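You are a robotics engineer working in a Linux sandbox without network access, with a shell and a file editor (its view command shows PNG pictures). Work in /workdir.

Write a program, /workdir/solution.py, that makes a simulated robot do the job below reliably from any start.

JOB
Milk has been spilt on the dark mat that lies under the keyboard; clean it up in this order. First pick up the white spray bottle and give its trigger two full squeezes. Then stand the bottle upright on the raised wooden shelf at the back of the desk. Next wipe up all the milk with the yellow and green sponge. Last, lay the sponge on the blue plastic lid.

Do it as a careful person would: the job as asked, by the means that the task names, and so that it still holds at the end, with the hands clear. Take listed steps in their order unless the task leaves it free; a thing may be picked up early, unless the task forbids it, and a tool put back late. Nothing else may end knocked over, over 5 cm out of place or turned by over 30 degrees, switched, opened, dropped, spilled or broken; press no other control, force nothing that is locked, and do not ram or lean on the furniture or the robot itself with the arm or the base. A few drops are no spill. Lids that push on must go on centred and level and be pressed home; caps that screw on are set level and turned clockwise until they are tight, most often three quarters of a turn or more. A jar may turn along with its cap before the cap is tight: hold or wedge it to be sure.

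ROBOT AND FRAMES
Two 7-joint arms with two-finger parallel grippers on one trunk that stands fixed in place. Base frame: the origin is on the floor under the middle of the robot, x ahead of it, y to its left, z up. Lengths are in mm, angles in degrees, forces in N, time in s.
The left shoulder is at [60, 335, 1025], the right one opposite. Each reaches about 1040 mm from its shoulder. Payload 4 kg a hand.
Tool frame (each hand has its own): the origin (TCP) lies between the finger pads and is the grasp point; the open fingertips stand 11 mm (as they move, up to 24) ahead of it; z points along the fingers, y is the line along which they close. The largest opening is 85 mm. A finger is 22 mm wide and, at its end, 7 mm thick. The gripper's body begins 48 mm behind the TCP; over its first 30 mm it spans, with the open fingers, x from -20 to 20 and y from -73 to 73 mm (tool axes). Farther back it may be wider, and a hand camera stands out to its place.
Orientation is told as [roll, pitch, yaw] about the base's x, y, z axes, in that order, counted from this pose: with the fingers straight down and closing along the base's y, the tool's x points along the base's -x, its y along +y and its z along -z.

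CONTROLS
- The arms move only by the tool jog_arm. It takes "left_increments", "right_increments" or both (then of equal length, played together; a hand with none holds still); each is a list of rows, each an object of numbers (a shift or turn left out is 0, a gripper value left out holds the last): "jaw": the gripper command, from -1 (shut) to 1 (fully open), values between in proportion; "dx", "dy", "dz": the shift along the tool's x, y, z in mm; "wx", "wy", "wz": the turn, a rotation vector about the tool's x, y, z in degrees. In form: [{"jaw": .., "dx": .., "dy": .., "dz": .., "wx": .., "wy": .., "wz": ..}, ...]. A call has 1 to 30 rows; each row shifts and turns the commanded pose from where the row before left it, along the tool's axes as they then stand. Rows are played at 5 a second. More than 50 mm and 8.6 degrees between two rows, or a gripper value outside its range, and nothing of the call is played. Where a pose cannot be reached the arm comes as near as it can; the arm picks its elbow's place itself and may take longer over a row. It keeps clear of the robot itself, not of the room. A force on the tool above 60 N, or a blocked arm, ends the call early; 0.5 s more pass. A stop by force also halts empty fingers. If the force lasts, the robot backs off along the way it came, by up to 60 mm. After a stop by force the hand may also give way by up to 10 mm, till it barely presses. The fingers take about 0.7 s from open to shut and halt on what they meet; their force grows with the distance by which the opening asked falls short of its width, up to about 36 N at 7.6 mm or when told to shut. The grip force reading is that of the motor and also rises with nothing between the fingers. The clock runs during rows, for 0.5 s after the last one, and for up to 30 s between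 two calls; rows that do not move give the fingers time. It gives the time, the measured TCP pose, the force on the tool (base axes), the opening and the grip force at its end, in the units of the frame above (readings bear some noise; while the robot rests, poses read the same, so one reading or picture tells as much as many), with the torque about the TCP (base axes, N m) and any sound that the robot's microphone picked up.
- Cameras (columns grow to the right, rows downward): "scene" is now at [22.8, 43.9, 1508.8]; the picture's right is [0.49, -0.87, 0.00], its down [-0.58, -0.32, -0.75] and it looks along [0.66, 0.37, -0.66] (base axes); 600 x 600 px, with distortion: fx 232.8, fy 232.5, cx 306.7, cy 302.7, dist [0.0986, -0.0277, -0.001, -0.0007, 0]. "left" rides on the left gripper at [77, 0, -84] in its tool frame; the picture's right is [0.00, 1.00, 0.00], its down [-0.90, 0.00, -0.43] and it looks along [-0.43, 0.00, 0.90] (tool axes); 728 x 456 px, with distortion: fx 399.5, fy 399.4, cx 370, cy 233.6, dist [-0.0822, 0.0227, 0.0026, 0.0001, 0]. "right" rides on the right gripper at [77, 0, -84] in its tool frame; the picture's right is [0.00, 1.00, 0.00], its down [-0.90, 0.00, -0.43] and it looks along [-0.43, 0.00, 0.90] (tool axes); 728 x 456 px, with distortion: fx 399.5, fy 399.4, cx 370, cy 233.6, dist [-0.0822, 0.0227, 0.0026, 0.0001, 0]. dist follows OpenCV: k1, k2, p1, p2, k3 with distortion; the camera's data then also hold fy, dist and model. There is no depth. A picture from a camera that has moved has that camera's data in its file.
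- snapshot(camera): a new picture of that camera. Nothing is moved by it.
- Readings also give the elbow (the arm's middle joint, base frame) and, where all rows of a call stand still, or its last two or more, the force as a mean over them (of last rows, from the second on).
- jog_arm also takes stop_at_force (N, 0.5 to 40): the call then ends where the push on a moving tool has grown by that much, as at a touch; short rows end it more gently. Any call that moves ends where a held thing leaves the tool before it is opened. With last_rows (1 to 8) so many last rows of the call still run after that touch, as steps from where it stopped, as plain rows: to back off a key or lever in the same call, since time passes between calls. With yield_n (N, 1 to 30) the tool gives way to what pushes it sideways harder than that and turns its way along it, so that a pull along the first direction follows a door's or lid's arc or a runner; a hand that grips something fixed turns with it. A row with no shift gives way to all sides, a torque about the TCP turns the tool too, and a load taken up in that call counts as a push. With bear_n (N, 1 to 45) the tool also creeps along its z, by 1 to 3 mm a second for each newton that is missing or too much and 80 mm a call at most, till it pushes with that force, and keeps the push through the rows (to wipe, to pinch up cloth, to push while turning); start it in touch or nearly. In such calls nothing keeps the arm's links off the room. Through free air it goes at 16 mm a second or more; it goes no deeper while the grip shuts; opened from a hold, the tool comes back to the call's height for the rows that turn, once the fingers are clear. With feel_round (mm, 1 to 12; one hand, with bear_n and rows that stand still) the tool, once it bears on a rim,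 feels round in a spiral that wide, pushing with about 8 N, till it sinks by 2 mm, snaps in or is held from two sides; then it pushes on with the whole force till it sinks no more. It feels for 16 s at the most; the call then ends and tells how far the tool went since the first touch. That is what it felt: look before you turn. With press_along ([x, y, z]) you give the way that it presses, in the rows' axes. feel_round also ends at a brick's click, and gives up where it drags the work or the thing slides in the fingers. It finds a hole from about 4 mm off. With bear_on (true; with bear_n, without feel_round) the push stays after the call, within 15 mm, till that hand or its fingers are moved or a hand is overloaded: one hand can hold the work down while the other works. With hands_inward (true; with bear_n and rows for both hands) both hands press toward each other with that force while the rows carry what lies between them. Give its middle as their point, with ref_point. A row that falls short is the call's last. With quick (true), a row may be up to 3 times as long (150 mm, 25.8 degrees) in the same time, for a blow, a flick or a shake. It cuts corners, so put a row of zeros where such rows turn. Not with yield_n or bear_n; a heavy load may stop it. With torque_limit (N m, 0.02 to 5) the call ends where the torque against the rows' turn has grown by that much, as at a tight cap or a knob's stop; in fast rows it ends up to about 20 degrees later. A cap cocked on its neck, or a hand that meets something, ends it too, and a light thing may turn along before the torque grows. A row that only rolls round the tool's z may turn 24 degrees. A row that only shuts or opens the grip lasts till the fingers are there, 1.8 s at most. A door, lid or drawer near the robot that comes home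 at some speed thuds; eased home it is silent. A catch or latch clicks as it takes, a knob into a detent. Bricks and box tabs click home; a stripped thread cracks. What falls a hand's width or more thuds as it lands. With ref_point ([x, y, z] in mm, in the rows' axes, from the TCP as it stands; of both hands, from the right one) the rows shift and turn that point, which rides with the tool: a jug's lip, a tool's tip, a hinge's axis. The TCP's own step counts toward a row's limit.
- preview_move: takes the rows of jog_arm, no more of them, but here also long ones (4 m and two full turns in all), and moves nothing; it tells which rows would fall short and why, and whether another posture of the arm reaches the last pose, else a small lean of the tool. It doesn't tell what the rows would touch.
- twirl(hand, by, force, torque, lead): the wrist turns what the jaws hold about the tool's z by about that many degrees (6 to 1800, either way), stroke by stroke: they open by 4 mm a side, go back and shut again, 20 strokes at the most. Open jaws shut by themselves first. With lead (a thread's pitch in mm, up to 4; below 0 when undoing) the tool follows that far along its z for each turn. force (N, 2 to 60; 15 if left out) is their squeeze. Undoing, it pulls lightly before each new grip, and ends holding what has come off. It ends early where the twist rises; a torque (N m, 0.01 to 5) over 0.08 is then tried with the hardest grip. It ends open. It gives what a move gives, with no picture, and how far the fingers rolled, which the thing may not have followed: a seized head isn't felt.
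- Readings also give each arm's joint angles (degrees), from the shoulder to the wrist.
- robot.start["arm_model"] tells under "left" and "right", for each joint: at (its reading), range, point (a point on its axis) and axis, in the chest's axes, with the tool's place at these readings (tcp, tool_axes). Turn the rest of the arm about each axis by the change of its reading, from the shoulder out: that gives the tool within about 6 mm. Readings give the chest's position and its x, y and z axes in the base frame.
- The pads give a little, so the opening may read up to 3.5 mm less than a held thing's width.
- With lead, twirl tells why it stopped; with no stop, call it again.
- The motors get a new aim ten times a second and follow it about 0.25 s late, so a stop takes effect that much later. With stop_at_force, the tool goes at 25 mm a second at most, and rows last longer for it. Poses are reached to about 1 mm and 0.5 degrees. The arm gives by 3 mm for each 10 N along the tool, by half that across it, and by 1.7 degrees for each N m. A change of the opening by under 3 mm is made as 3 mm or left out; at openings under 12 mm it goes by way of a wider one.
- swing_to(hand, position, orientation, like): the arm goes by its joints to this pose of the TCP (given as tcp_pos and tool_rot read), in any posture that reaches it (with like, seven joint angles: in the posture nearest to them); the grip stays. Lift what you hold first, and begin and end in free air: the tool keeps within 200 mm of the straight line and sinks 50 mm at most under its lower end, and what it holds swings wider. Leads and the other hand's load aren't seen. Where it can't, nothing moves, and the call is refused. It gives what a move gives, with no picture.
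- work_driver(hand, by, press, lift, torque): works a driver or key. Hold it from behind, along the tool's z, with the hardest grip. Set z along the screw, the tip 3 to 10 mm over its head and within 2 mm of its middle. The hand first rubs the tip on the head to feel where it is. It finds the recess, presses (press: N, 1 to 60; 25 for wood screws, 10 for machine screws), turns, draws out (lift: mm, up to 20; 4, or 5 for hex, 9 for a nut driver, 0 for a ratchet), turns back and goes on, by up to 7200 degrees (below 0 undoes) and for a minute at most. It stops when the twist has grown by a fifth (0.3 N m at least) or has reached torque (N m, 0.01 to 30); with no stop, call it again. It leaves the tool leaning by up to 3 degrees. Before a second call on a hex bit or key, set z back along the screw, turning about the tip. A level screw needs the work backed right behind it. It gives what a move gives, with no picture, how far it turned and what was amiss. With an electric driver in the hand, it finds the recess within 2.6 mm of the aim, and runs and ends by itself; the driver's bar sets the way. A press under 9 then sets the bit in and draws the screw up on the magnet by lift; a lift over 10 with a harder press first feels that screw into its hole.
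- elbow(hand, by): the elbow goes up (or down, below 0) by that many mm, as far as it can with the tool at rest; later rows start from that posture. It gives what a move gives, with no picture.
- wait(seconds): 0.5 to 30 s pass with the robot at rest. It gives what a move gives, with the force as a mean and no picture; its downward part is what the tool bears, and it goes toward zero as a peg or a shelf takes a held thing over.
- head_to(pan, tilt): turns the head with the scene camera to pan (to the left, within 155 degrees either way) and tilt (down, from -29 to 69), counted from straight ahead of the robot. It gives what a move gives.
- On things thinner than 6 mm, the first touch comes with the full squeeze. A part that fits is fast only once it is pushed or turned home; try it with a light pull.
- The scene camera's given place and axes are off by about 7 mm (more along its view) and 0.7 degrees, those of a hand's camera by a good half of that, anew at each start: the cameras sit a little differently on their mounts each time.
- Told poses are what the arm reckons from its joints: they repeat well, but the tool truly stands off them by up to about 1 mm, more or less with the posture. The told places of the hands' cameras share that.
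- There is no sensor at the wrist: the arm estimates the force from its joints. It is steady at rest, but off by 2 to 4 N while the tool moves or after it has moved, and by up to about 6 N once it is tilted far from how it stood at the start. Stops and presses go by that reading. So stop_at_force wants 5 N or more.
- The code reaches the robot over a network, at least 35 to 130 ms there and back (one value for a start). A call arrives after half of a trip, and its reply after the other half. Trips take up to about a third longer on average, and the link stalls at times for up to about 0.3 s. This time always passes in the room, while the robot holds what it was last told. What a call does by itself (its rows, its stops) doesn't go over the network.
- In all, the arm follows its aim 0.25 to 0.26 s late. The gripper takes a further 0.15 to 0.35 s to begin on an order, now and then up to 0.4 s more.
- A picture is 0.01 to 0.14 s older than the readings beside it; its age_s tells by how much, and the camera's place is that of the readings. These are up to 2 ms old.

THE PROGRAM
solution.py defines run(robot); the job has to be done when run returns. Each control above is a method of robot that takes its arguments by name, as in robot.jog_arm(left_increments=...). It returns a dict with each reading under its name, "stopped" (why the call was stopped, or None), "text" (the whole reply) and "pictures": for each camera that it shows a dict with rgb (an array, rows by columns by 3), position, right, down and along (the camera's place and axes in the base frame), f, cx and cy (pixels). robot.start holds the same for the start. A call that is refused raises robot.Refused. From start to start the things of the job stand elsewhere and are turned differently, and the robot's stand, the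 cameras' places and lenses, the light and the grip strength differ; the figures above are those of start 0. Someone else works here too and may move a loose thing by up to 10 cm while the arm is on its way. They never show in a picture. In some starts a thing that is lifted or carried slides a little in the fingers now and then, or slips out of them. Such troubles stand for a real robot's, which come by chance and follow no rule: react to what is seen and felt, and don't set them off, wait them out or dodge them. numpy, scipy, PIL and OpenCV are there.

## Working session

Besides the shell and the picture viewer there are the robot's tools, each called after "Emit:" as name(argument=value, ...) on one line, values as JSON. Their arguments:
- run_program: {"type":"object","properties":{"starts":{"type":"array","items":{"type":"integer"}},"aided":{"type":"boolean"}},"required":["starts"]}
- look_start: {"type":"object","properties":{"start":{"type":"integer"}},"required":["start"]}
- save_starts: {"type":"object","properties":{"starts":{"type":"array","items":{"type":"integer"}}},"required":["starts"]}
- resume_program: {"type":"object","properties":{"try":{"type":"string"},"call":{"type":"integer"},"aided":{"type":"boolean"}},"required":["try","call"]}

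Start 0 reads:
time: 0.0
left_tcp_pos: [373.2, 395.1, 1193.4]
left_tool_rot: [0.0, 0.0, 0.0]
left_ft_force: [0.0, 0.0, 0.0]
left_ft_torque: [0.0, 0.0, 0.0]
left_grip_width: 85.2
left_grip_force: 0.1
left_joint angles: [4.0, 1.1, 16.5, 78.5, -0.3, 100.5, -167.5]
left_elbow: [70.1, 335.1, 1445.0]
right_tcp_pos: [458.3, -34.0, 1160.0]
right_tool_rot: [0.0, 0.0, 0.1]
right_ft_force: [0.0, 0.0, 0.0]
right_ft_torque: [0.0, 0.0, 0.0]
right_grip_width: 85.2
right_grip_force: 0.0
right_joint angles: [34.3, 26.9, -4.4, 50.4, 2.1, 102.7, 142.2]
right_elbow: [220.0, -227.1, 1400.0]
chest position: [-0.0, -0.1, 1024.7]
chest axes: [[1.0, 0.0, 0.0], [0.0, 1.0, 0.0], [0.0, 0.0, 1.0]]
head pan, tilt: [29.1, 41.3]
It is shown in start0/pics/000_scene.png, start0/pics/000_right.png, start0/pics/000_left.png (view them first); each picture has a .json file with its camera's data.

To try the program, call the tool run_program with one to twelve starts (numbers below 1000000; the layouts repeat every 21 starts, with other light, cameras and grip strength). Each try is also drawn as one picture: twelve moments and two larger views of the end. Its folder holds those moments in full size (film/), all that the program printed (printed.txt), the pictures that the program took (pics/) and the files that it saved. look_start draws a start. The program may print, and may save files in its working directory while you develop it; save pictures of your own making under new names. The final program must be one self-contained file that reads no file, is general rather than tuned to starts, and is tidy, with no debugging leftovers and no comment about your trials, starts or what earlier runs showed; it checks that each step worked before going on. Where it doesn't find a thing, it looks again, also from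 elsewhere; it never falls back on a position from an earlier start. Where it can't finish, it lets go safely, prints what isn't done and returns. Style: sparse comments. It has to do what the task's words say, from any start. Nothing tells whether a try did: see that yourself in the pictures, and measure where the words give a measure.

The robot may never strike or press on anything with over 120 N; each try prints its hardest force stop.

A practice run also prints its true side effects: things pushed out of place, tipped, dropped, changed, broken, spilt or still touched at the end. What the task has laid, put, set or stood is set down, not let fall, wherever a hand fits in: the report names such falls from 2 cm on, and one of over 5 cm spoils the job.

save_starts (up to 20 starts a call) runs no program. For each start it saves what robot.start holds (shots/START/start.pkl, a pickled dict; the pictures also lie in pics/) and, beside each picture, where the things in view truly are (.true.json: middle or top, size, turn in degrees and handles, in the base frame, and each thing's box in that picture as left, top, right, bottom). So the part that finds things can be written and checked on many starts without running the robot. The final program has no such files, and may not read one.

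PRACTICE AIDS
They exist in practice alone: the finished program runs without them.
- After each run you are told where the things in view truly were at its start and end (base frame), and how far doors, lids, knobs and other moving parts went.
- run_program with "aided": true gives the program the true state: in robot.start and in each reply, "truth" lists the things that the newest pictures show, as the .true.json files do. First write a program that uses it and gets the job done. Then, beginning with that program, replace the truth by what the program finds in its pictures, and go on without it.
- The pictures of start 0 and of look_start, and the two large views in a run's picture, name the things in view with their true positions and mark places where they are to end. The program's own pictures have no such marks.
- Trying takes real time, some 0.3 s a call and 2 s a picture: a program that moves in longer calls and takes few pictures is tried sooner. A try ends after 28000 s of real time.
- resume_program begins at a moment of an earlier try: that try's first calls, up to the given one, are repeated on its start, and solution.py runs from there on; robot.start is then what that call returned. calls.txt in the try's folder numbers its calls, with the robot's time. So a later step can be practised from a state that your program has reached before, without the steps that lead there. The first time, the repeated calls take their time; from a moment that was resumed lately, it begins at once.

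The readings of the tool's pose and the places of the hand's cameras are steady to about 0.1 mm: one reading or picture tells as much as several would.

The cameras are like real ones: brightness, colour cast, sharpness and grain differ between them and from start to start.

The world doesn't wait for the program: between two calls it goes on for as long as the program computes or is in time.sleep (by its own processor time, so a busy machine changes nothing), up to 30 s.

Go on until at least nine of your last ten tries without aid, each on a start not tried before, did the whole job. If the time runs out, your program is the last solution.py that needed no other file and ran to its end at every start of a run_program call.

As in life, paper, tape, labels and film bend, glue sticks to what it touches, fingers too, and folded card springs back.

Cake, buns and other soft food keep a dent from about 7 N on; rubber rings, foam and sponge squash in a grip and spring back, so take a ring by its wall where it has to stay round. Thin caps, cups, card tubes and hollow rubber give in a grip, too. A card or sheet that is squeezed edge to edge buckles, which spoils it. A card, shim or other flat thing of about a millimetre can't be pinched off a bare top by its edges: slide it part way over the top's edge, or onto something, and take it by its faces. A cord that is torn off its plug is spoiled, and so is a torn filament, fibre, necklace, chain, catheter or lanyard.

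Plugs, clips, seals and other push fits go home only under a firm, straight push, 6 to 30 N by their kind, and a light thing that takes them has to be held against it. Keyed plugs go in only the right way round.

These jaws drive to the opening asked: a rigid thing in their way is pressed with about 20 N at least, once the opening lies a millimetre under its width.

```bash
cd /workdir; ls -laR . | head -50; cat start0/pics/*.json; nproc; free -g; python3 -V; pip list 2>/dev/null
```

```text
.:
total 16
drwxr-xr-x  4 agent agent 4096 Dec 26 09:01 .
drwxr-xr-x 22 root  root  4096 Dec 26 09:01 ..
drwxr-xr-x  2 agent agent 4096 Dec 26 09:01 pics
drwxr-xr-x  3 agent agent 4096 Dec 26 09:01 start0

./pics:
total 8
drwxr-xr-x 2 agent agent 4096 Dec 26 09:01 .
drwxr-xr-x 4 agent agent 4096 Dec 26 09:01 ..

./start0:
total 12
drwxr-xr-x 3 agent agent 4096 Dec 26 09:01 .
drwxr-xr-x 4 agent agent 4096 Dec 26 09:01 ..
drwxr-xr-x 2 agent agent 4096 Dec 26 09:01 pics

./start0/pics:
total 1516
drwxr-xr-x 2 agent agent   4096 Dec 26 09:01 .
drwxr-xr-x 3 agent agent   4096 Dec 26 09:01 ..
-rw-r--r-- 1 agent agent    271 Jan  1  1970 000_left.json
-rw-r--r-- 1 agent agent 547316 Jan  1  1970 000_left.png
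-rw-r--r-- 1 agent agent    272 Jan  1  1970 000_right.json
-rw-r--r-- 1 agent agent 439361 Jan  1  1970 000_right.png
-rw-r--r-- 1 agent agent    272 Jan  1  1970 000_scene.json
-rw-r--r-- 1 agent agent 538846 Jan  1  1970 000_scene.png
{"position": [297.2, 395.8, 1277.6], "right": [0.0011, 1.0, 0.0009], "down": [0.9024, -0.0014, 0.4309], "along": [0.4309, 0.0004, -0.9024], "f": 399.5, "cx": 370.0, "cy": 233.6, "fy": 399.4, "dist": [-0.0822, 0.0227, 0.0026, 0.0001, 0], "model": "radial", "age_s": 0.022}{"position": [381.9, -33.7, 1244.4], "right": [-0.0001, 1.0, 0.0008], "down": [0.9024, -0.0002, 0.4311], "along": [0.4311, 0.0008, -0.9024], "f": 399.5, "cx": 370.0, "cy": 233.6, "fy": 399.4, "dist": [-0.0822, 0.0227, 0.0026, 0.0001, 0], "model": "radial", "age_s": 0.023}{"position": [22.8, 43.9, 1508.8], "right": [0.487, -0.8734, 0.0], "down": [-0.5763, -0.3214, -0.7514], "along": [0.6563, 0.3659, -0.6599], "f": 232.8, "cx": 306.7, "cy": 302.7, "fy": 232.5, "dist": [0.0986, -0.0277, -0.001, -0.0007, 0], "model": "radial", "age_s": 0.019}2
               total        used        free      shared  buff/cache   available
Mem:               3           0           3           0           0           3
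Swap:              0           0           0
Python 3.13.15
```

View /workdir/start0/pics/000_scene.png

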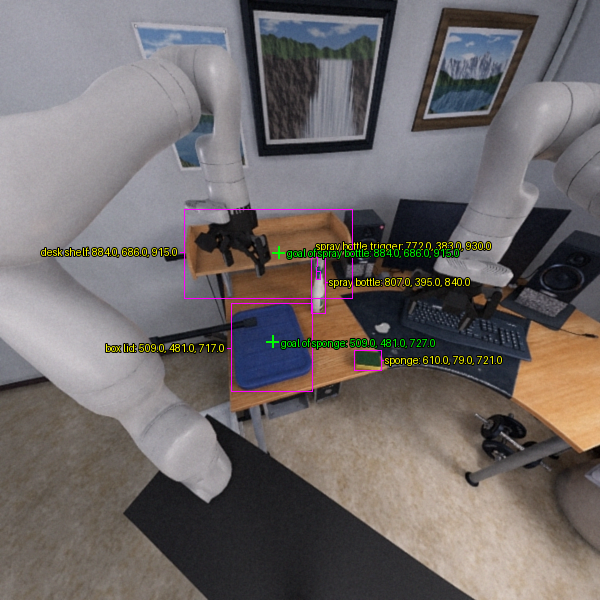

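View /workdir/start0/pics/000_right.png

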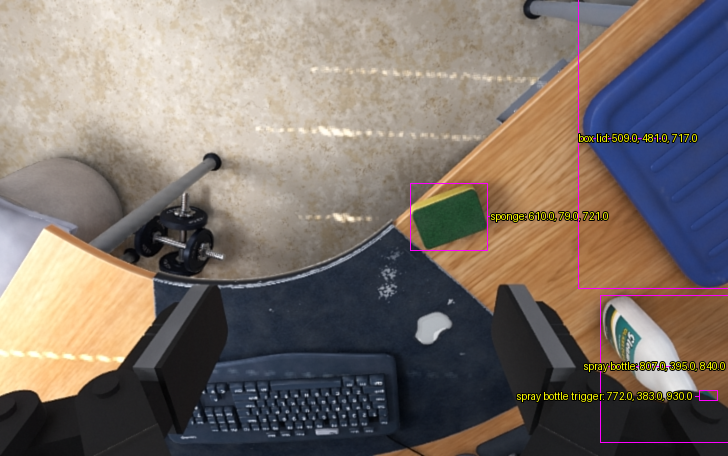

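View /workdir/start0/pics/000_left.png

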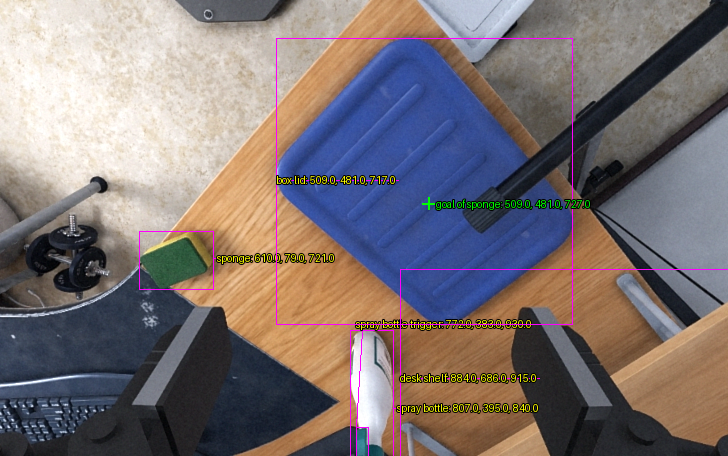

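Emit:
save_starts(starts=[0,1,2,3,4,5,6,7,8,9,10,11,12,13,14,15,16,17,18,19])

```text
shots/0: start.pkl, pics/000_scene.true.json, pics/000_right.true.json, pics/000_left.true.json
shots/1: start.pkl, pics/000_scene.true.json, pics/000_right.true.json, pics/000_left.true.json
shots/2: start.pkl, pics/000_scene.true.json, pics/000_right.true.json, pics/000_left.true.json
shots/3: start.pkl, pics/000_scene.true.json, pics/000_right.true.json, pics/000_left.true.json
shots/4: start.pkl, pics/000_scene.true.json, pics/000_right.true.json, pics/000_left.true.json
shots/5: start.pkl, pics/000_scene.true.json, pics/000_right.true.json, pics/000_left.true.json
shots/6: start.pkl, pics/000_scene.true.json, pics/000_right.true.json, pics/000_left.true.json
shots/7: start.pkl, pics/000_scene.true.json, pics/000_right.true.json, pics/000_left.true.json
shots/8: start.pkl, pics/000_scene.true.json, pics/000_right.true.json, pics/000_left.true.json
shots/9: start.pkl, pics/000_scene.true.json, pics/000_right.true.json, pics/000_left.true.json
shots/10: start.pkl, pics/000_scene.true.json, pics/000_right.true.json, pics/000_left.true.json
shots/11: start.pkl, pics/000_scene.true.json, pics/000_right.true.json, pics/000_left.true.json
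shots/12: start.pkl, pics/000_scene.true.json, pics/000_right.true.json, pics/000_left.true.json
shots/13: start.pkl, pics/000_scene.true.json, pics/000_right.true.json, pics/000_left.true.json
shots/14: start.pkl, pics/000_scene.true.json, pics/000_right.true.json, pics/000_left.true.json
shots/15: start.pkl, pics/000_scene.true.json, pics/000_right.true.json, pics/000_left.true.json
shots/16: start.pkl, pics/000_scene.true.json, pics/000_right.true.json, pics/000_left.true.json
shots/17: start.pkl, pics/000_scene.true.json, pics/000_right.true.json, pics/000_left.true.json
shots/18: start.pkl, pics/000_scene.true.json, pics/000_right.true.json, pics/000_left.true.json
shots/19: start.pkl, pics/000_scene.true.json, pics/000_right.true.json, pics/000_left.true.json
```

```bash
cd /workdir; ls -R shots | head -40
```

```text
shots:
0
1
10
11
12
13
14
15
16
17
18
19
2
3
4
5
6
7
8
9

shots/0:
pics
start.pkl

shots/0/pics:
000_left.json
000_left.png
000_left.true.json
000_right.json
000_right.png
000_right.true.json
000_scene.json
000_scene.png
000_scene.true.json

shots/1:
pics
start.pkl
```

```bash
cd /workdir; cat shots/0/pics/000_scene.true.json; echo; python3 -c "
import pickle
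s=pickle.load(open('shots/0/start.pkl','rb'))
for k,v in s.items():
    if k=='pictures':
        for c,p in v.items(): print(c,{a:(b if a!='rgb' else b.shape) for a,b in p.items()})
    else: print(k,':',v)
"
python3 -c "
import numpy, scipy, cv2, PIL; print(numpy.__version__, scipy.__version__, cv2.__version__, PIL.__version__)
try:
    import matplotlib; print('mpl')
except Exception as e: print(e)"
```

```text
{"time_s": 0.0, "things": [{"name": "spray bottle", "centre": [807.0, 395.0, 840.0], "size": [111.0, 58.0, 270.0], "yaw": 19.0, "tilt": 0, "foot_top_z": [705.0, 975.0], "box": [311, 257, 325, 313]}, {"name": "spray bottle trigger", "centre": [772.0, 383.0, 930.0], "handles": [[765.0, 381.0, 925.0]], "moves": "turns", "axis": [0.33, -0.94, 0.0], "pivot": [776.0, 384.0, 953.0], "now": -0.0, "shut_open": [0.0, 20.0], "box": [316, 271, 320, 279]}, {"name": "desk shelf", "top": [884.0, 686.0, 915.0], "size": [640.0, 220.0], "yaw": -45.0, "box": [184, 209, 352, 298]}, {"name": "sponge", "centre": [610.0, 79.0, 721.0], "corners": [[620.0, 132.0, 722.0], [565.0, 109.0, 708.0], [599.0, 26.0, 708.0], [654.0, 49.0, 708.0]], "top_z": 737.0, "box": [354, 350, 381, 370]}, {"name": "box lid", "centre": [509.0, 481.0, 717.0], "size": [400.0, 290.0, 24.0], "yaw": 45.0, "tilt": 0, "foot_top_z": [705.0, 728.0], "box": [231, 303, 312, 391]}]}
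stopped : None
text : time: 0.0
left_tcp_pos: [373.2, 395.1, 1193.4]
left_tool_rot: [0.0, 0.0, 0.0]
left_ft_force: [0.0, 0.0, 0.0]
left_ft_torque: [0.0, 0.0, 0.0]
left_grip_width: 85.2
left_grip_force: 0.1
left_joint angles: [4.0, 1.1, 16.5, 78.5, -0.3, 100.5, -167.5]
left_elbow: [70.1, 335.1, 1445.0]
right_tcp_pos: [458.3, -34.0, 1160.0]
right_tool_rot: [0.0, 0.0, 0.1]
right_ft_force: [0.0, 0.0, 0.0]
right_ft_torque: [0.0, 0.0, 0.0]
right_grip_width: 85.2
right_grip_force: 0.0
right_joint angles: [34.3, 26.9, -4.4, 50.4, 2.1, 102.7, 142.2]
right_elbow: [220.0, -227.1, 1400.0]
chest position: [-0.0, -0.1, 1024.7]
chest axes: [[1.0, 0.0, 0.0], [0.0, 1.0, 0.0], [0.0, 0.0, 1.0]]
head pan, tilt: [29.1, 41.3]
time : 0.0
left_tcp_pos : [373.2, 395.1, 1193.4]
left_tool_rot : [0.0, 0.0, 0.0]
left_ft_force : [0.0, 0.0, 0.0]
left_ft_torque : [0.0, 0.0, 0.0]
left_grip_width : 85.2
left_grip_force : 0.1
left_joint angles : [4.0, 1.1, 16.5, 78.5, -0.3, 100.5, -167.5]
left_elbow : [70.1, 335.1, 1445.0]
right_tcp_pos : [458.3, -34.0, 1160.0]
right_tool_rot : [0.0, 0.0, 0.1]
right_ft_force : [0.0, 0.0, 0.0]
right_ft_torque : [0.0, 0.0, 0.0]
right_grip_width : 85.2
right_grip_force : 0.0
right_joint angles : [34.3, 26.9, -4.4, 50.4, 2.1, 102.7, 142.2]
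right_elbow : [220.0, -227.1, 1400.0]
chest position : [-0.0, -0.1, 1024.7]
chest axes : [[1.0, 0.0, 0.0], [0.0, 1.0, 0.0], [0.0, 0.0, 1.0]]
head pan, tilt : [29.1, 41.3]
scene {'position': array([  22.8,   43.9, 1508.8]), 'right': array([ 0.487 , -0.8734,  0.    ]), 'down': array([-0.5763, -0.3214, -0.7514]), 'along': array([ 0.6563,  0.3659, -0.6599]), 'f': 232.8, 'cx': 306.7, 'cy': 302.7, 'fy': 232.5, 'dist': array([ 0.0986, -0.0277, -0.001 , -0.0007,  0.    ]), 'model': 'radial', 'age_s': 0.019, 'rgb': (600, 600, 3)}
right {'position': array([ 381.9,  -33.7, 1244.4]), 'right': array([-1.e-04,  1.e+00,  8.e-04]), 'down': array([ 9.024e-01, -2.000e-04,  4.311e-01]), 'along': array([ 4.311e-01,  8.000e-04, -9.024e-01]), 'f': 399.5, 'cx': 370.0, 'cy': 233.6, 'fy': 399.4, 'dist': array([-0.0822,  0.0227,  0.0026,  0.0001,  0.    ]), 'model': 'radial', 'age_s': 0.023, 'rgb': (456, 728, 3)}
left {'position': array([ 297.2,  395.8, 1277.6]), 'right': array([1.1e-03, 1.0e+00, 9.0e-04]), 'down': array([ 0.9024, -0.0014,  0.4309]), 'along': array([ 4.309e-01,  4.000e-04, -9.024e-01]), 'f': 399.5, 'cx': 370.0, 'cy': 233.6, 'fy': 399.4, 'dist': array([-0.0822,  0.0227,  0.0026,  0.0001,  0.    ]), 'model': 'radial', 'age_s': 0.022, 'rgb': (456, 728, 3)}
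arm_model : {'left': {'at': [3.95, 1.07, 16.45, 78.48, -0.29, 100.49, -167.54], 'range': [[-175.0, 175.0], [-126.0, 126.0], [-175.0, 175.0], [2.0, 145.0], [-175.0, 175.0], [-117.0, 117.0], [-175.0, 175.0]], 'point': [[60.0, 330.0, -128.4], [60.4, 335.4, 0.0], [64.7, 341.5, 210.3], [70.0, 335.0, 420.7], [271.5, 372.9, 458.6], [373.3, 395.2, 477.9], [373.3, 395.0, 310.4]], 'axis': [[0.0, 0.0, -1.0], [0.0689, 0.9976, 0.0], [0.0186, -0.0013, 0.9998], [-0.2164, 0.9763, 0.0053], [0.9602, 0.2119, 0.1821], [-0.2155, 0.9765, 0.0002], [0.0, 0.0002, -1.0]], 'slides': [False, False, False, False, False, False, False], 'tcp': [373.3, 395.1, 168.4], 'tool_axes': [[-1.0, 0.0002, 0.0], [0.0002, 1.0, 0.0002], [0.0, 0.0002, -1.0]]}, 'right': {'at': [34.33, 26.93, -4.42, 50.44, 2.07, 102.67, 142.23], 'range': [[-175.0, 175.0], [-126.0, 126.0], [-175.0, 175.0], [2.0, 145.0], [-175.0, 175.0], [-117.0, 117.0], [-175.0, 175.0]], 'point': [[60.0, -330.0, -128.4], [63.0, -334.4, 0.0], [145.3, -286.0, 187.6], [220.1, -227.2, 375.4], [376.7, -97.5, 421.4], [458.2, -34.0, 444.7], [458.2, -33.9, 277.2]], 'axis': [[0.0, 0.0, 1.0], [-0.5639, 0.8258, 0.0], [-0.374, -0.2554, -0.8916], [-0.619, 0.7846, 0.0349], [-0.7706, -0.5982, -0.2198], [-0.6132, 0.7899, -0.0002], [-0.0005, -0.0001, 1.0]], 'slides': [False, False, False, False, False, False, False], 'tcp': [458.3, -33.9, 135.2], 'tool_axes': [[-1.0, -0.0009, -0.0005], [-0.0009, 1.0, 0.0001], [0.0005, 0.0001, -1.0]]}}
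2.3.5 1.16.1 4.12.0 12.3.0
No module named 'matplotlib'
```

```bash
cd /workdir; python3 -c "
from PIL import Image
for g in range(2):
    W=Image.new('RGB',(1800,1200))
    for i in range(6):
        W.paste(Image.open(f'shots/{g*6+i}/pics/000_scene.png'),((i%3)*600,(i//3)*600))
    W.save(f'pics/m{g}.png')
"
```

```text
(no output)
```

View /workdir/pics/m0.png

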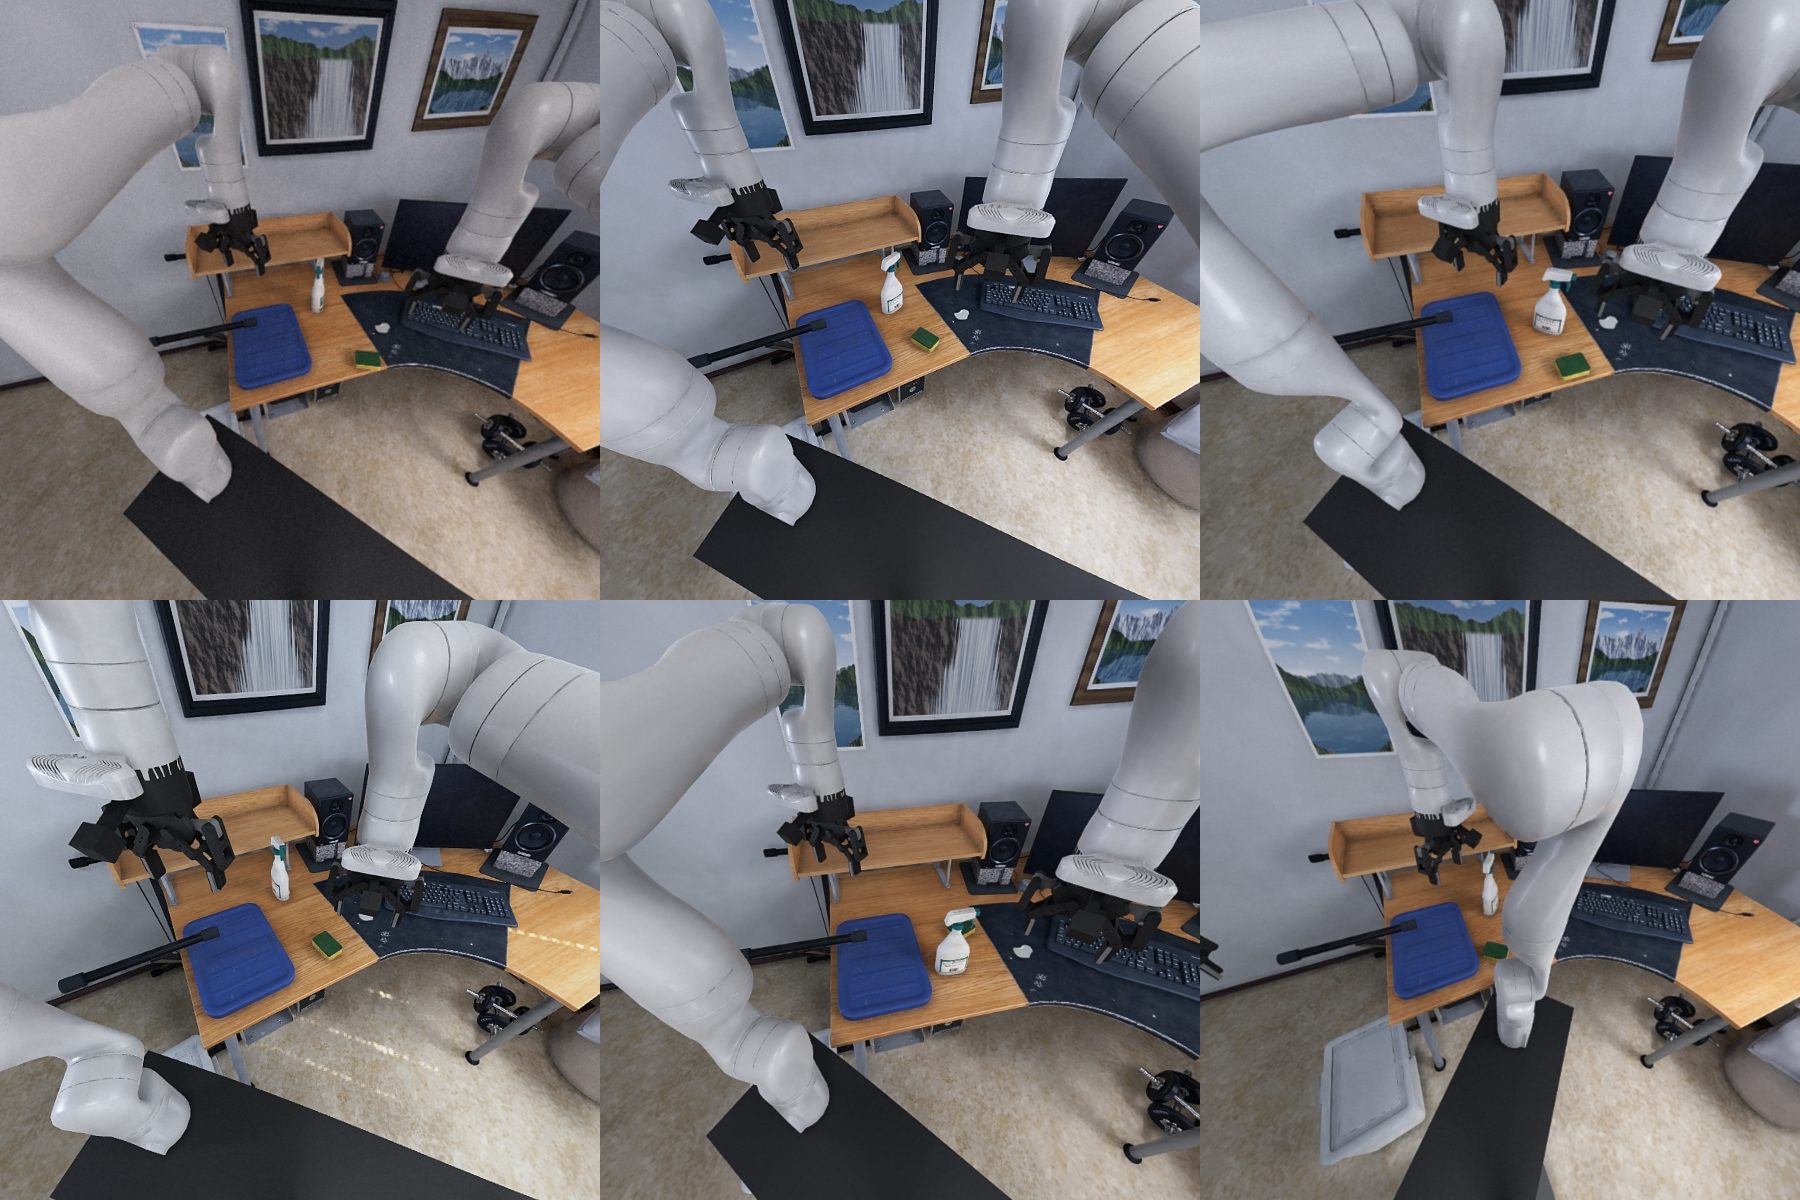

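Emit:
save_starts(starts=[20,21,22,23,24,25,26,27,28,29,30,31,32,33,34,35,36,37,38,39])

```text
shots/20: start.pkl, pics/000_scene.true.json, pics/000_right.true.json, pics/000_left.true.json
shots/21: start.pkl, pics/000_scene.true.json, pics/000_right.true.json, pics/000_left.true.json
shots/22: start.pkl, pics/000_scene.true.json, pics/000_right.true.json, pics/000_left.true.json
shots/23: start.pkl, pics/000_scene.true.json, pics/000_right.true.json, pics/000_left.true.json
shots/24: start.pkl, pics/000_scene.true.json, pics/000_right.true.json, pics/000_left.true.json
shots/25: start.pkl, pics/000_scene.true.json, pics/000_right.true.json, pics/000_left.true.json
shots/26: start.pkl, pics/000_scene.true.json, pics/000_right.true.json, pics/000_left.true.json
shots/27: start.pkl, pics/000_scene.true.json, pics/000_right.true.json, pics/000_left.true.json
shots/28: start.pkl, pics/000_scene.true.json, pics/000_right.true.json, pics/000_left.true.json
shots/29: start.pkl, pics/000_scene.true.json, pics/000_right.true.json, pics/000_left.true.json
shots/30: start.pkl, pics/000_scene.true.json, pics/000_right.true.json, pics/000_left.true.json
shots/31: start.pkl, pics/000_scene.true.json, pics/000_right.true.json, pics/000_left.true.json
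shots/32: start.pkl, pics/000_scene.true.json, pics/000_right.true.json, pics/000_left.true.json
shots/33: start.pkl, pics/000_scene.true.json, pics/000_right.true.json, pics/000_left.true.json
shots/34: start.pkl, pics/000_scene.true.json, pics/000_right.true.json, pics/000_left.true.json
shots/35: start.pkl, pics/000_scene.true.json, pics/000_right.true.json, pics/000_left.true.json
shots/36: start.pkl, pics/000_scene.true.json, pics/000_right.true.json, pics/000_left.true.json
shots/37: start.pkl, pics/000_scene.true.json, pics/000_right.true.json, pics/000_left.true.json
shots/38: start.pkl, pics/000_scene.true.json, pics/000_right.true.json, pics/000_left.true.json
shots/39: start.pkl, pics/000_scene.true.json, pics/000_right.true.json, pics/000_left.true.json
```

```bash
cd /workdir; cat > tab.py <<'E'
import json,pickle,sys,numpy as np
def truth(i):
    d={}
    for c in ['scene','left','right']:
        for t in json.load(open(f'shots/{i}/pics/000_{c}.true.json'))['things']: d[t['name']]=t
    return d
if __name__=='__main__':
  for i in range(int(sys.argv[1]),int(sys.argv[2])):
    d=truth(i); s=pickle.load(open(f'shots/{i}/start.pkl','rb'))
    b=d.get('spray bottle',{});sh=d.get('desk shelf',{});sp=d.get('sponge',{});l=d.get('box lid',{});tr=d.get('spray bottle trigger',{})
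    I=lambda v: None if v is None else [int(x) for x in v]
    print(i,'B',I(b.get('centre')),b.get('yaw'),I(b.get('size')),'Sh',I(sh.get('top')),sh.get('yaw'),'Sp',I(sp.get('centre')),'L',I(l.get('centre')),l.get('yaw'),'| L',I(s['left_tcp_pos']),I(s['left_tool_rot'])[2],'R',I(s['right_tcp_pos']),I(s['right_tool_rot'])[2],s['head pan, tilt'],int(s['chest position'][2]), [k for k in d if k not in('spray bottle','desk shelf','sponge','box lid','spray bottle trigger')])
E
python3 tab.py 0 40
```

```text
0 B [807, 395, 840] 19.0 [111, 58, 270] Sh [884, 686, 915] -45.0 Sp [610, 79, 721] L [509, 481, 717] 45.0 | L [373, 395, 1193] 0 R [458, -34, 1160] 0 [29.1, 41.3] 1024 []
1 B [761, 371, 840] 156.0 [111, 58, 270] Sh [884, 686, 915] -45.0 Sp [623, 179, 721] L [509, 481, 717] 45.0 | L [330, 430, 1213] 0 R [375, 18, 1226] 0 [20.0, 43.2] 1024 []
2 B [658, 218, 840] 97.0 [111, 58, 270] Sh None None Sp [537, 89, 721] L [474, 446, 717] 45.0 | L [360, 285, 1159] 0 R [375, 10, 1160] 0 [28.3, 46.2] 1024 []
3 B [839, 370, 840] 44.0 [111, 58, 270] Sh [884, 616, 915] -45.0 Sp [618, 115, 721] L [509, 410, 717] 45.0 | L [270, 261, 1263] 0 R [376, 11, 1160] 0 [17.0, 44.1] 1024 []
4 B [579, 220, 840] 132.0 [111, 58, 270] Sh [849, 651, 915] -45.0 Sp [750, 262, 721] L [474, 445, 717] 45.0 | L [345, 418, 1192] 0 R [376, -2, 1193] 0 [32.8, 41.5] 1024 []
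5 B [358, -789, 840] 99.0 [111, 58, 270] Sh [686, -884, 915] -135.0 Sp [226, -561, 721] L [481, -509, 717] -45.0 | L [456, -53, 1160] 0 R [294, -456, 1159] 0 [-66.6, 43.2] 1024 []
6 B [409, -844, 840] -163.0 [111, 58, 270] Sh [686, -884, 915] -135.0 Sp [187, -536, 721] L [481, -509, 717] -45.0 | L [457, -44, 1160] 0 R [317, -333, 1245] 0 [-53.2, 41.3] 1024 []
7 B [684, 253, 840] 43.0 [111, 58, 270] Sh None None Sp [579, 155, 721] L [509, 481, 717] 45.0 | L [279, 251, 1247] 0 R [376, 6, 1160] 0 [22.4, 44.7] 1024 []
8 B [694, 268, 840] -48.0 [111, 58, 270] Sh None None Sp [627, 80, 721] L [509, 410, 717] 45.0 | L [358, 287, 1200] 0 R [459, 11, 1159] 0 [18.0, 43.5] 1024 []
9 B [710, 272, 840] -9.0 [111, 58, 270] Sh [884, 616, 915] -45.0 Sp [560, 163, 721] L [509, 410, 717] 45.0 | L [362, 405, 1159] 0 R [460, 9, 1159] 0 [29.1, 46.3] 1024 []
10 B [769, 514, 840] -166.0 [111, 58, 270] Sh [813, 828, 915] -45.0 Sp [706, 372, 721] L [438, 622, 717] 45.0 | L [302, 451, 1229] 0 R [375, 28, 1160] 0 [40.3, 35.2] 1024 []
11 B [658, 346, 840] 90.0 [111, 58, 270] Sh [849, 721, 915] -45.0 Sp [537, 232, 721] L [474, 516, 717] 45.0 | L [367, 508, 1159] 0 R [370, 63, 1160] 0 [23.5, 45.1] 1024 []
12 B [516, 177, 840] -19.0 [111, 58, 270] Sh None None Sp [634, 297, 721] L [474, 446, 717] 45.0 | L [332, 318, 1193] 0 R [375, -27, 1221] 0 [29.8, 48.0] 1024 []
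13 B [798, 341, 840] 72.0 [111, 58, 270] Sh None None Sp [611, 307, 721] L [474, 445, 717] 45.0 | L [334, 315, 1201] 0 R [459, -12, 1160] 0 [25.4, 42.1] 1024 []
14 B [732, 312, 840] 75.0 [111, 58, 270] Sh [884, 616, 915] -45.0 Sp [599, 110, 721] L [509, 410, 717] 45.0 | L [359, 406, 1160] 0 R [373, -47, 1197] 0 [22.9, 46.5] 1024 []
15 B [610, 171, 840] 53.0 [111, 58, 270] Sh None None Sp [729, 238, 721] L [509, 410, 717] 45.0 | L [271, 261, 1257] 0 R [458, -34, 1160] 0 [24.4, 50.6] 1024 []
16 B [667, 280, 840] -28.0 [111, 58, 270] Sh [849, 721, 915] -45.0 Sp [513, 210, 721] L [474, 516, 717] 45.0 | L [315, 441, 1221] 0 R [376, 3, 1183] 0 [31.8, 46.5] 1024 []
17 B [767, 392, 840] 62.0 [111, 58, 270] Sh None None Sp [552, 148, 721] L [474, 446, 717] 45.0 | L [319, 331, 1241] 0 R [375, -20, 1159] 0 [30.0, 44.5] 1024 []
18 B [752, 343, 840] -27.0 [111, 58, 270] Sh [884, 686, 915] -45.0 Sp [588, 178, 721] L [509, 481, 717] 45.0 | L [291, 355, 1242] 0 R [459, -17, 1159] 0 [30.4, 45.4] 1024 []
19 B [530, 227, 840] 156.0 [111, 58, 270] Sh [848, 722, 915] -45.0 Sp [752, 331, 721] L [474, 516, 717] 45.0 | L [349, 415, 1159] 0 R [375, 9, 1160] 0 [23.7, 42.6] 1024 []
20 B [341, -770, 840] 165.0 [111, 58, 270] Sh [686, -884, 915] -135.0 Sp [145, -552, 721] L [481, -509, 717] -45.0 | L [457, -45, 1160] 0 R [353, -412, 1159] 0 [-53.3, 44.0] 1024 []
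21 B [807, 395, 840] 19.0 [111, 58, 270] Sh [884, 686, 915] -45.0 Sp [610, 79, 721] L [509, 481, 717] 45.0 | L [429, 445, 1160] 0 R [458, -34, 1159] 0 [26.1, 47.1] 1024 []
22 B [761, 370, 840] 156.0 [111, 58, 270] Sh [884, 686, 915] -45.0 Sp [623, 179, 721] L [509, 481, 717] 45.0 | L [287, 359, 1242] 0 R [373, 41, 1227] 0 [25.9, 42.0] 1024 []
23 B [658, 218, 840] 97.0 [111, 58, 270] Sh [849, 651, 915] -45.0 Sp [537, 89, 721] L [474, 445, 717] 45.0 | L [344, 304, 1213] 0 R [376, -6, 1159] 0 [24.7, 45.5] 1024 []
24 B [839, 370, 840] 44.0 [111, 58, 270] Sh [884, 615, 915] -45.0 Sp [618, 115, 721] L [509, 410, 717] 45.0 | L [374, 394, 1196] 0 R [376, -15, 1160] 0 [24.1, 42.4] 1024 []
25 B [579, 220, 840] 132.0 [111, 58, 270] Sh [849, 651, 915] -45.0 Sp [750, 262, 721] L [474, 445, 717] 45.0 | L [311, 337, 1207] 0 R [374, 34, 1160] 0 [24.2, 42.9] 1024 []
26 B [358, -789, 840] 99.0 [111, 58, 270] Sh [686, -884, 915] -135.0 Sp [226, -561, 721] L [481, -509, 717] -45.0 | L [455, -62, 1160] 0 R [353, -412, 1183] 0 [-51.5, 43.0] 1024 []
27 B [409, -844, 840] -163.0 [111, 58, 270] Sh [686, -884, 915] -135.0 Sp [187, -536, 721] L [481, -509, 717] -45.0 | L [370, -60, 1191] 0 R [317, -441, 1215] 0 [-48.3, 43.3] 1024 []
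28 B [684, 253, 840] 43.0 [111, 58, 270] Sh None None Sp [579, 155, 721] L [509, 481, 717] 45.0 | L [406, 360, 1159] 0 R [376, 18, 1160] 0 [25.6, 40.8] 1024 []
29 B [694, 268, 840] -48.0 [111, 58, 270] Sh None None Sp [627, 80, 721] L [509, 410, 717] 45.0 | L [420, 343, 1160] 0 R [375, -15, 1160] 0 [27.0, 44.2] 1024 []
30 B [710, 272, 840] -9.0 [111, 58, 270] Sh [884, 615, 915] -45.0 Sp [560, 163, 721] L [509, 410, 717] 45.0 | L [392, 375, 1159] 0 R [375, 2, 1185] 0 [24.1, 42.8] 1024 []
31 B [769, 514, 840] -166.0 [111, 58, 270] Sh [813, 828, 915] -45.0 Sp [706, 372, 721] L [438, 622, 717] 45.0 | L [318, 441, 1190] 0 R [374, 26, 1225] 0 [37.5, 46.3] 1024 []
32 B [658, 346, 840] 90.0 [111, 58, 270] Sh [848, 722, 915] -45.0 Sp [537, 232, 721] L [474, 516, 717] 45.0 | L [325, 435, 1203] 0 R [376, 14, 1193] 0 [37.6, 42.2] 1024 []
33 B [516, 177, 840] -19.0 [111, 58, 270] Sh None None Sp [634, 296, 721] L [474, 445, 717] 45.0 | L [336, 313, 1231] 0 R [373, 41, 1160] 0 [30.5, 40.6] 1024 []
34 B [797, 341, 840] 72.0 [111, 58, 270] Sh [848, 651, 915] -45.0 Sp [611, 307, 721] L [474, 446, 717] 45.0 | L [364, 402, 1159] 0 R [375, -24, 1202] 0 [30.5, 41.3] 1024 []
35 B [732, 312, 840] 75.0 [111, 58, 270] Sh [884, 616, 915] -45.0 Sp [599, 110, 721] L [509, 410, 717] 45.0 | L [326, 324, 1210] 0 R [459, 20, 1159] 0 [24.1, 39.9] 1024 []
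36 B [610, 171, 840] 53.0 [111, 58, 270] Sh None None Sp [729, 239, 721] L [509, 410, 717] 45.0 | L [415, 350, 1159] 0 R [375, -29, 1232] 0 [27.5, 41.6] 1024 []
37 B [667, 280, 840] -28.0 [111, 58, 270] Sh None None Sp [513, 210, 721] L [474, 516, 717] 45.0 | L [386, 382, 1160] 0 R [459, 15, 1160] 0 [36.3, 42.4] 1024 []
38 B [767, 392, 840] 62.0 [111, 58, 270] Sh [849, 651, 915] -45.0 Sp [552, 148, 721] L [474, 445, 717] 45.0 | L [377, 390, 1159] 0 R [459, -20, 1160] 0 [31.5, 42.8] 1024 []
39 B [751, 344, 840] -27.0 [111, 58, 270] Sh None None Sp [588, 178, 721] L [509, 481, 717] 45.0 | L [271, 260, 1260] 0 R [376, -19, 1200] 0 [20.4, 46.5] 1024 []
```

```bash
cd /workdir; python3 -c "
from PIL import Image
W=Image.new('RGB',(1456,456*3))
for k,i in enumerate([2,4,5]):
    W.paste(Image.open(f'shots/{i}/pics/000_left.png'),(0,k*456))
    W.paste(Image.open(f'shots/{i}/pics/000_right.png'),(728,k*456))
W.save(f'pics/m0.png')
"
```

```text
(no output)
```

View /workdir/pics/m0.png

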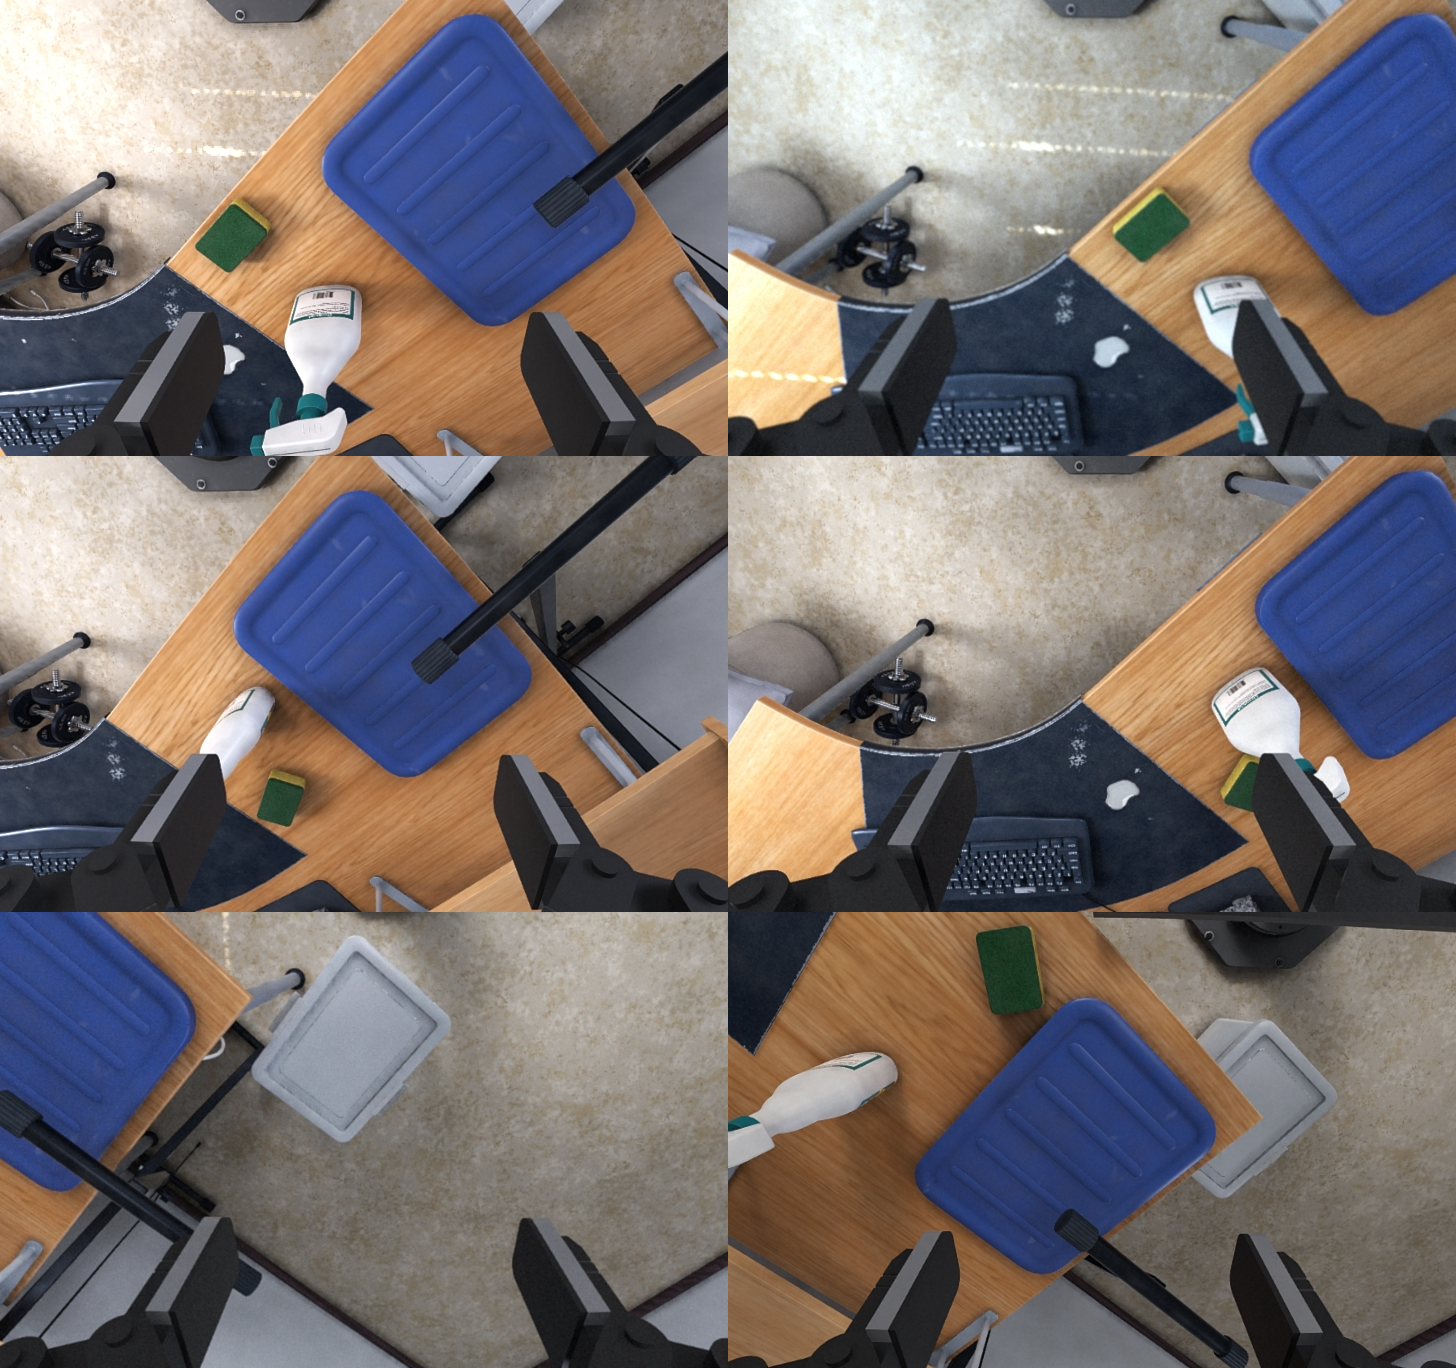

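```bash
mkdir -p /workdir/dev; cd /workdir; cat > dev/base.py <<'E'
import numpy as np, cv2, pickle, time
from scipy.spatial.transform import Rotation as Rot
R0=np.diag([-1.,1.,-1.])
Z=np.array([0,0,1.])
def unit(v): v=np.asarray(v,float); return v/np.linalg.norm(v)
def rpy2R(r): return Rot.from_euler('xyz',r,degrees=True).as_matrix()@R0
def R2rpy(R): return Rot.from_matrix(R@R0).as_euler('xyz',degrees=True)
def rotv(v): return Rot.from_rotvec(np.radians(v)).as_matrix()
def frame(z,x):
    z=unit(z); x=unit(np.asarray(x,float)-z*np.dot(x,z)); return np.column_stack([x,np.cross(z,x),z])
CAMP=np.array([77,0,-84.]); CAMA=unit([-0.431,0,0.9024]); CAMD=unit([-0.9024,0,-0.431])
CAMR=np.column_stack([[0,1,0],CAMD,CAMA])
def lookpose(eye,target,down):
    a=unit(np.asarray(target,float)-eye); d=unit(np.asarray(down,float)-a*np.dot(down,a)); C=np.column_stack([np.cross(d,a),d,a])
    R=C@CAMR.T
    return np.asarray(eye,float)-R@CAMP,R
def project(c,P):
    P=np.atleast_2d(np.asarray(P,float))-c['position']
    z=P@c['along']; x=P@c['right']/z; y=P@c['down']/z
    k1,k2,p1,p2,k3=c['dist']; r2=x*x+y*y; f=1+r2*(k1+r2*(k2+r2*k3))
    return np.column_stack([c['f']*(x*f+2*p1*x*y+p2*(r2+2*x*x))+c['cx'],c['fy']*(y*f+p1*(r2+2*y*y)+2*p2*x*y)+c['cy']])
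def rays(c,uv):
    K=np.array([[c['f'],0,c['cx']],[0,c['fy'],c['cy']],[0,0,1.]])
    n=cv2.undistortPointsIter(np.asarray(uv,float).reshape(-1,1,2),K,np.asarray(c['dist'],float),None,None,(3,30,1e-6)).reshape(-1,2)
    d=n[:,:1]*np.asarray(c['right'])+n[:,1:]*np.asarray(c['down'])+np.asarray(c['along'])
    return d/np.linalg.norm(d,axis=1)[:,None]
def onplane(c,uv,z):
    d=rays(c,uv); p=np.asarray(c['position']); return p+d*((z-p[2])/d[:,2])[:,None]
class Bot:
    def __init__(s,robot): s.r=robot; s.last=robot.start; s.truth={}; s.note(robot.start)
    def note(s,rep):
        if 'left_tcp_pos' in rep: s.last=rep
        tr=rep.get('truth')
        if tr:
            for t in (tr['things'] if isinstance(tr,dict) else tr): s.truth[t['name']]=t
        return rep
    def pose(s,h): return np.array(s.last[h+'_tcp_pos']),rpy2R(s.last[h+'_tool_rot'])
    def rows(s,h,p,R,step=40,astep=7):
        p0,Ra=s.pose(h); R=Ra if R is None else R
        w=Rot.from_matrix(Ra.T@R).as_rotvec(degrees=True); d=np.asarray(p,float)-p0
        n=max(1,int(np.ceil(max(np.linalg.norm(d)/step,np.linalg.norm(w)/astep))))
        out=[]
        for i in range(n):
            l=(Ra@rotv(w*i/n)).T@d/n
            out.append(dict(dx=l[0],dy=l[1],dz=l[2],wx=w[0]/n,wy=w[1]/n,wz=w[2]/n))
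        return [{k:float(v) for k,v in r.items()} for r in out]
    def jog(s,h,rows,**k):
        for i in range(0,len(rows),30):
            rep=s.note(s.r.jog_arm(**{h+'_increments':rows[i:i+30]},**k))
            if rep['stopped']: print('STOP',rep['stopped']); break
        return rep
    def move(s,h,p,R=None,step=40,astep=7,**k):
        rep=s.jog(h,s.rows(h,p,R,step,astep),**k); q,Rq=s.pose(h)
        print(h,'move',np.round(p),'err',np.round(q-p,1),'ang',None if R is None else round(Rot.from_matrix(Rq.T@R).magnitude()*57.3,1),'F',rep[h+'_ft_force'],'q',rep[h+'_joint angles'],'t',rep['time'])
        return rep
    def swing(s,h,p,R,like=None):
        k={} if like is None else dict(like=[float(x) for x in like])
        try: rep=s.note(s.r.swing_to(hand=h,position=[float(x) for x in p],orientation=[float(x) for x in R2rpy(R)],**k))
        except s.r.Refused as e: print('refused',e); return None
        print(h,'swing',np.round(p),'err',np.round(s.pose(h)[0]-p,1),'q',rep[h+'_joint angles'],'t',rep['time'],rep['stopped']); return rep
    def jaw(s,h,w,n=4):
        rep=s.jog(h,[dict(jaw=float(np.clip(w/42.5-1,-1,1)))]+[{}]*(n-1)); print(h,'jaw',w,rep[h+'_grip_width'],rep[h+'_grip_force'],'F',rep[h+'_ft_force']); return rep
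    def snap(s,c):
        rep=s.note(s.r.snapshot(camera=c)); return rep['pictures'][c]
E
cat > dev/e1.py <<'E'
def run(robot):
    b=Bot(robot); print(robot.start.get('truth'))
    B=b.truth['spray bottle']; c=np.array(B['centre']); a=np.radians(B['yaw']); ex=np.array([np.cos(a),np.sin(a),0]); ey=np.cross(Z,ex)
    c[2]=705
    rep=b.jog('right',[dict(dz=-10.)]); print(rep['text']); print(rep.keys(), list(rep.get('pictures',{}).keys()))
    rep=robot.snapshot(camera='right'); print(rep['text']); print(rep.keys())
    # overhead views with the left hand
    for eye,tg in [([560,330,1250],[800,400,800]),([620,520,1300],[884,686,915]),([560,420,1330],[884,686,915]),([450,450,1250],[600,700,900])]:
        eye=np.array(eye,float); p,R=lookpose(eye,tg,[0,0,-1]) if False else lookpose(eye,tg,unit(np.array(tg)-eye)*[1,1,0])
        b.move('left',p,R); b.snap('left')
    b.move('left',[373,395,1193],R0)
    # side views of the bottle with the right hand
    for d,zz,tz in [(-ey*330,1000,850),(-ey*240,960,900),(unit(-ey-ex)*260,960,900),(-ex*260,960,900)]:
        eye=c+d+Z*(zz-705); tg=c+Z*(tz-705)
        p,R=lookpose(eye,tg,[0,0,-1])
        print(robot.preview_move(right_increments=b.rows('right',p,R,400,60))['text'])
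        b.move('right',p,R); b.snap('right')
    b.snap('scene')
E
cat dev/base.py dev/e1.py > solution.py; python3 -c "
import sys; sys.path.insert(0,'dev')
from base import *
c=np.array([807,395,705.]);a=np.radians(19); ex=np.array([np.cos(a),np.sin(a),0]); ey=np.cross(Z,ex)
for d,zz,tz in [(-ey*330,1000,850),(-ey*240,960,900),(unit(-ey-ex)*260,960,900),(-ex*260,960,900)]:
    eye=c+d+Z*(zz-705); tg=c+Z*(tz-705)
    p,R=lookpose(eye,tg,[0,0,-1]); print(p.round(),R[:,2].round(2),(p-310*R[:,2]).round())
"
```

```text
[887. 164. 925.] [-0.33  0.95  0.02] [ 988. -129.  919.]
[853. 260. 901.] [-0.32  0.93  0.2 ] [952. -27. 840.]
[736. 250. 903.] [0.43 0.88 0.22] [604. -22. 836.]
[654. 342. 903.] [0.92 0.32 0.22] [368. 244. 836.]
```

```bash
cd /workdir; cat > dev/e1.py <<'E'
def run(robot):
    b=Bot(robot); print(robot.start.get('truth'))
    B=b.truth['spray bottle']; c=np.array(B['centre']); a=np.radians(B['yaw']); ex=np.array([np.cos(a),np.sin(a),0]); ey=np.cross(Z,ex)
    c[2]=705
    rep=b.jog('right',[dict(dz=-10.)]); print(rep['text']); print(rep.keys(), list(rep.get('pictures',{}).keys()))
    rep=robot.snapshot(camera='right'); print(rep['text']); print(rep.keys())
    for eye,tg in [([450,200,1250],[520,180,800]),([560,480,1300],[849,651,915]),([600,300,1300],[849,651,915]),([350,420,1250],[560,650,900])]:
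        eye=np.array(eye,float); p,R=lookpose(eye,tg,unit(np.array(tg)-eye)*[1,1,0]+[.3,0,0])
        b.move('left',p,R); b.snap('left')
    b.move('left',[373,395,1193],R0)
    b.move('right',[450,-150,1100],R0)
    for d,zz,tz in [(-ey*330,960,850),(-ey*220,990,915),(unit(-ey-.6*ex)*240,990,915),(unit(-ey+.8*ex)*240,990,915)]:
        eye=c+d+Z*(zz-705); tg=c+Z*(tz-705)
        p,R=lookpose(eye,tg,[0,0,-1])
        print(robot.preview_move(right_increments=b.rows('right',p,R,400,60))['text'])
        b.move('right',p,R); b.snap('right')
    b.snap('scene')
E
cat dev/base.py dev/e1.py > solution.py
```

```text
(no output)
```

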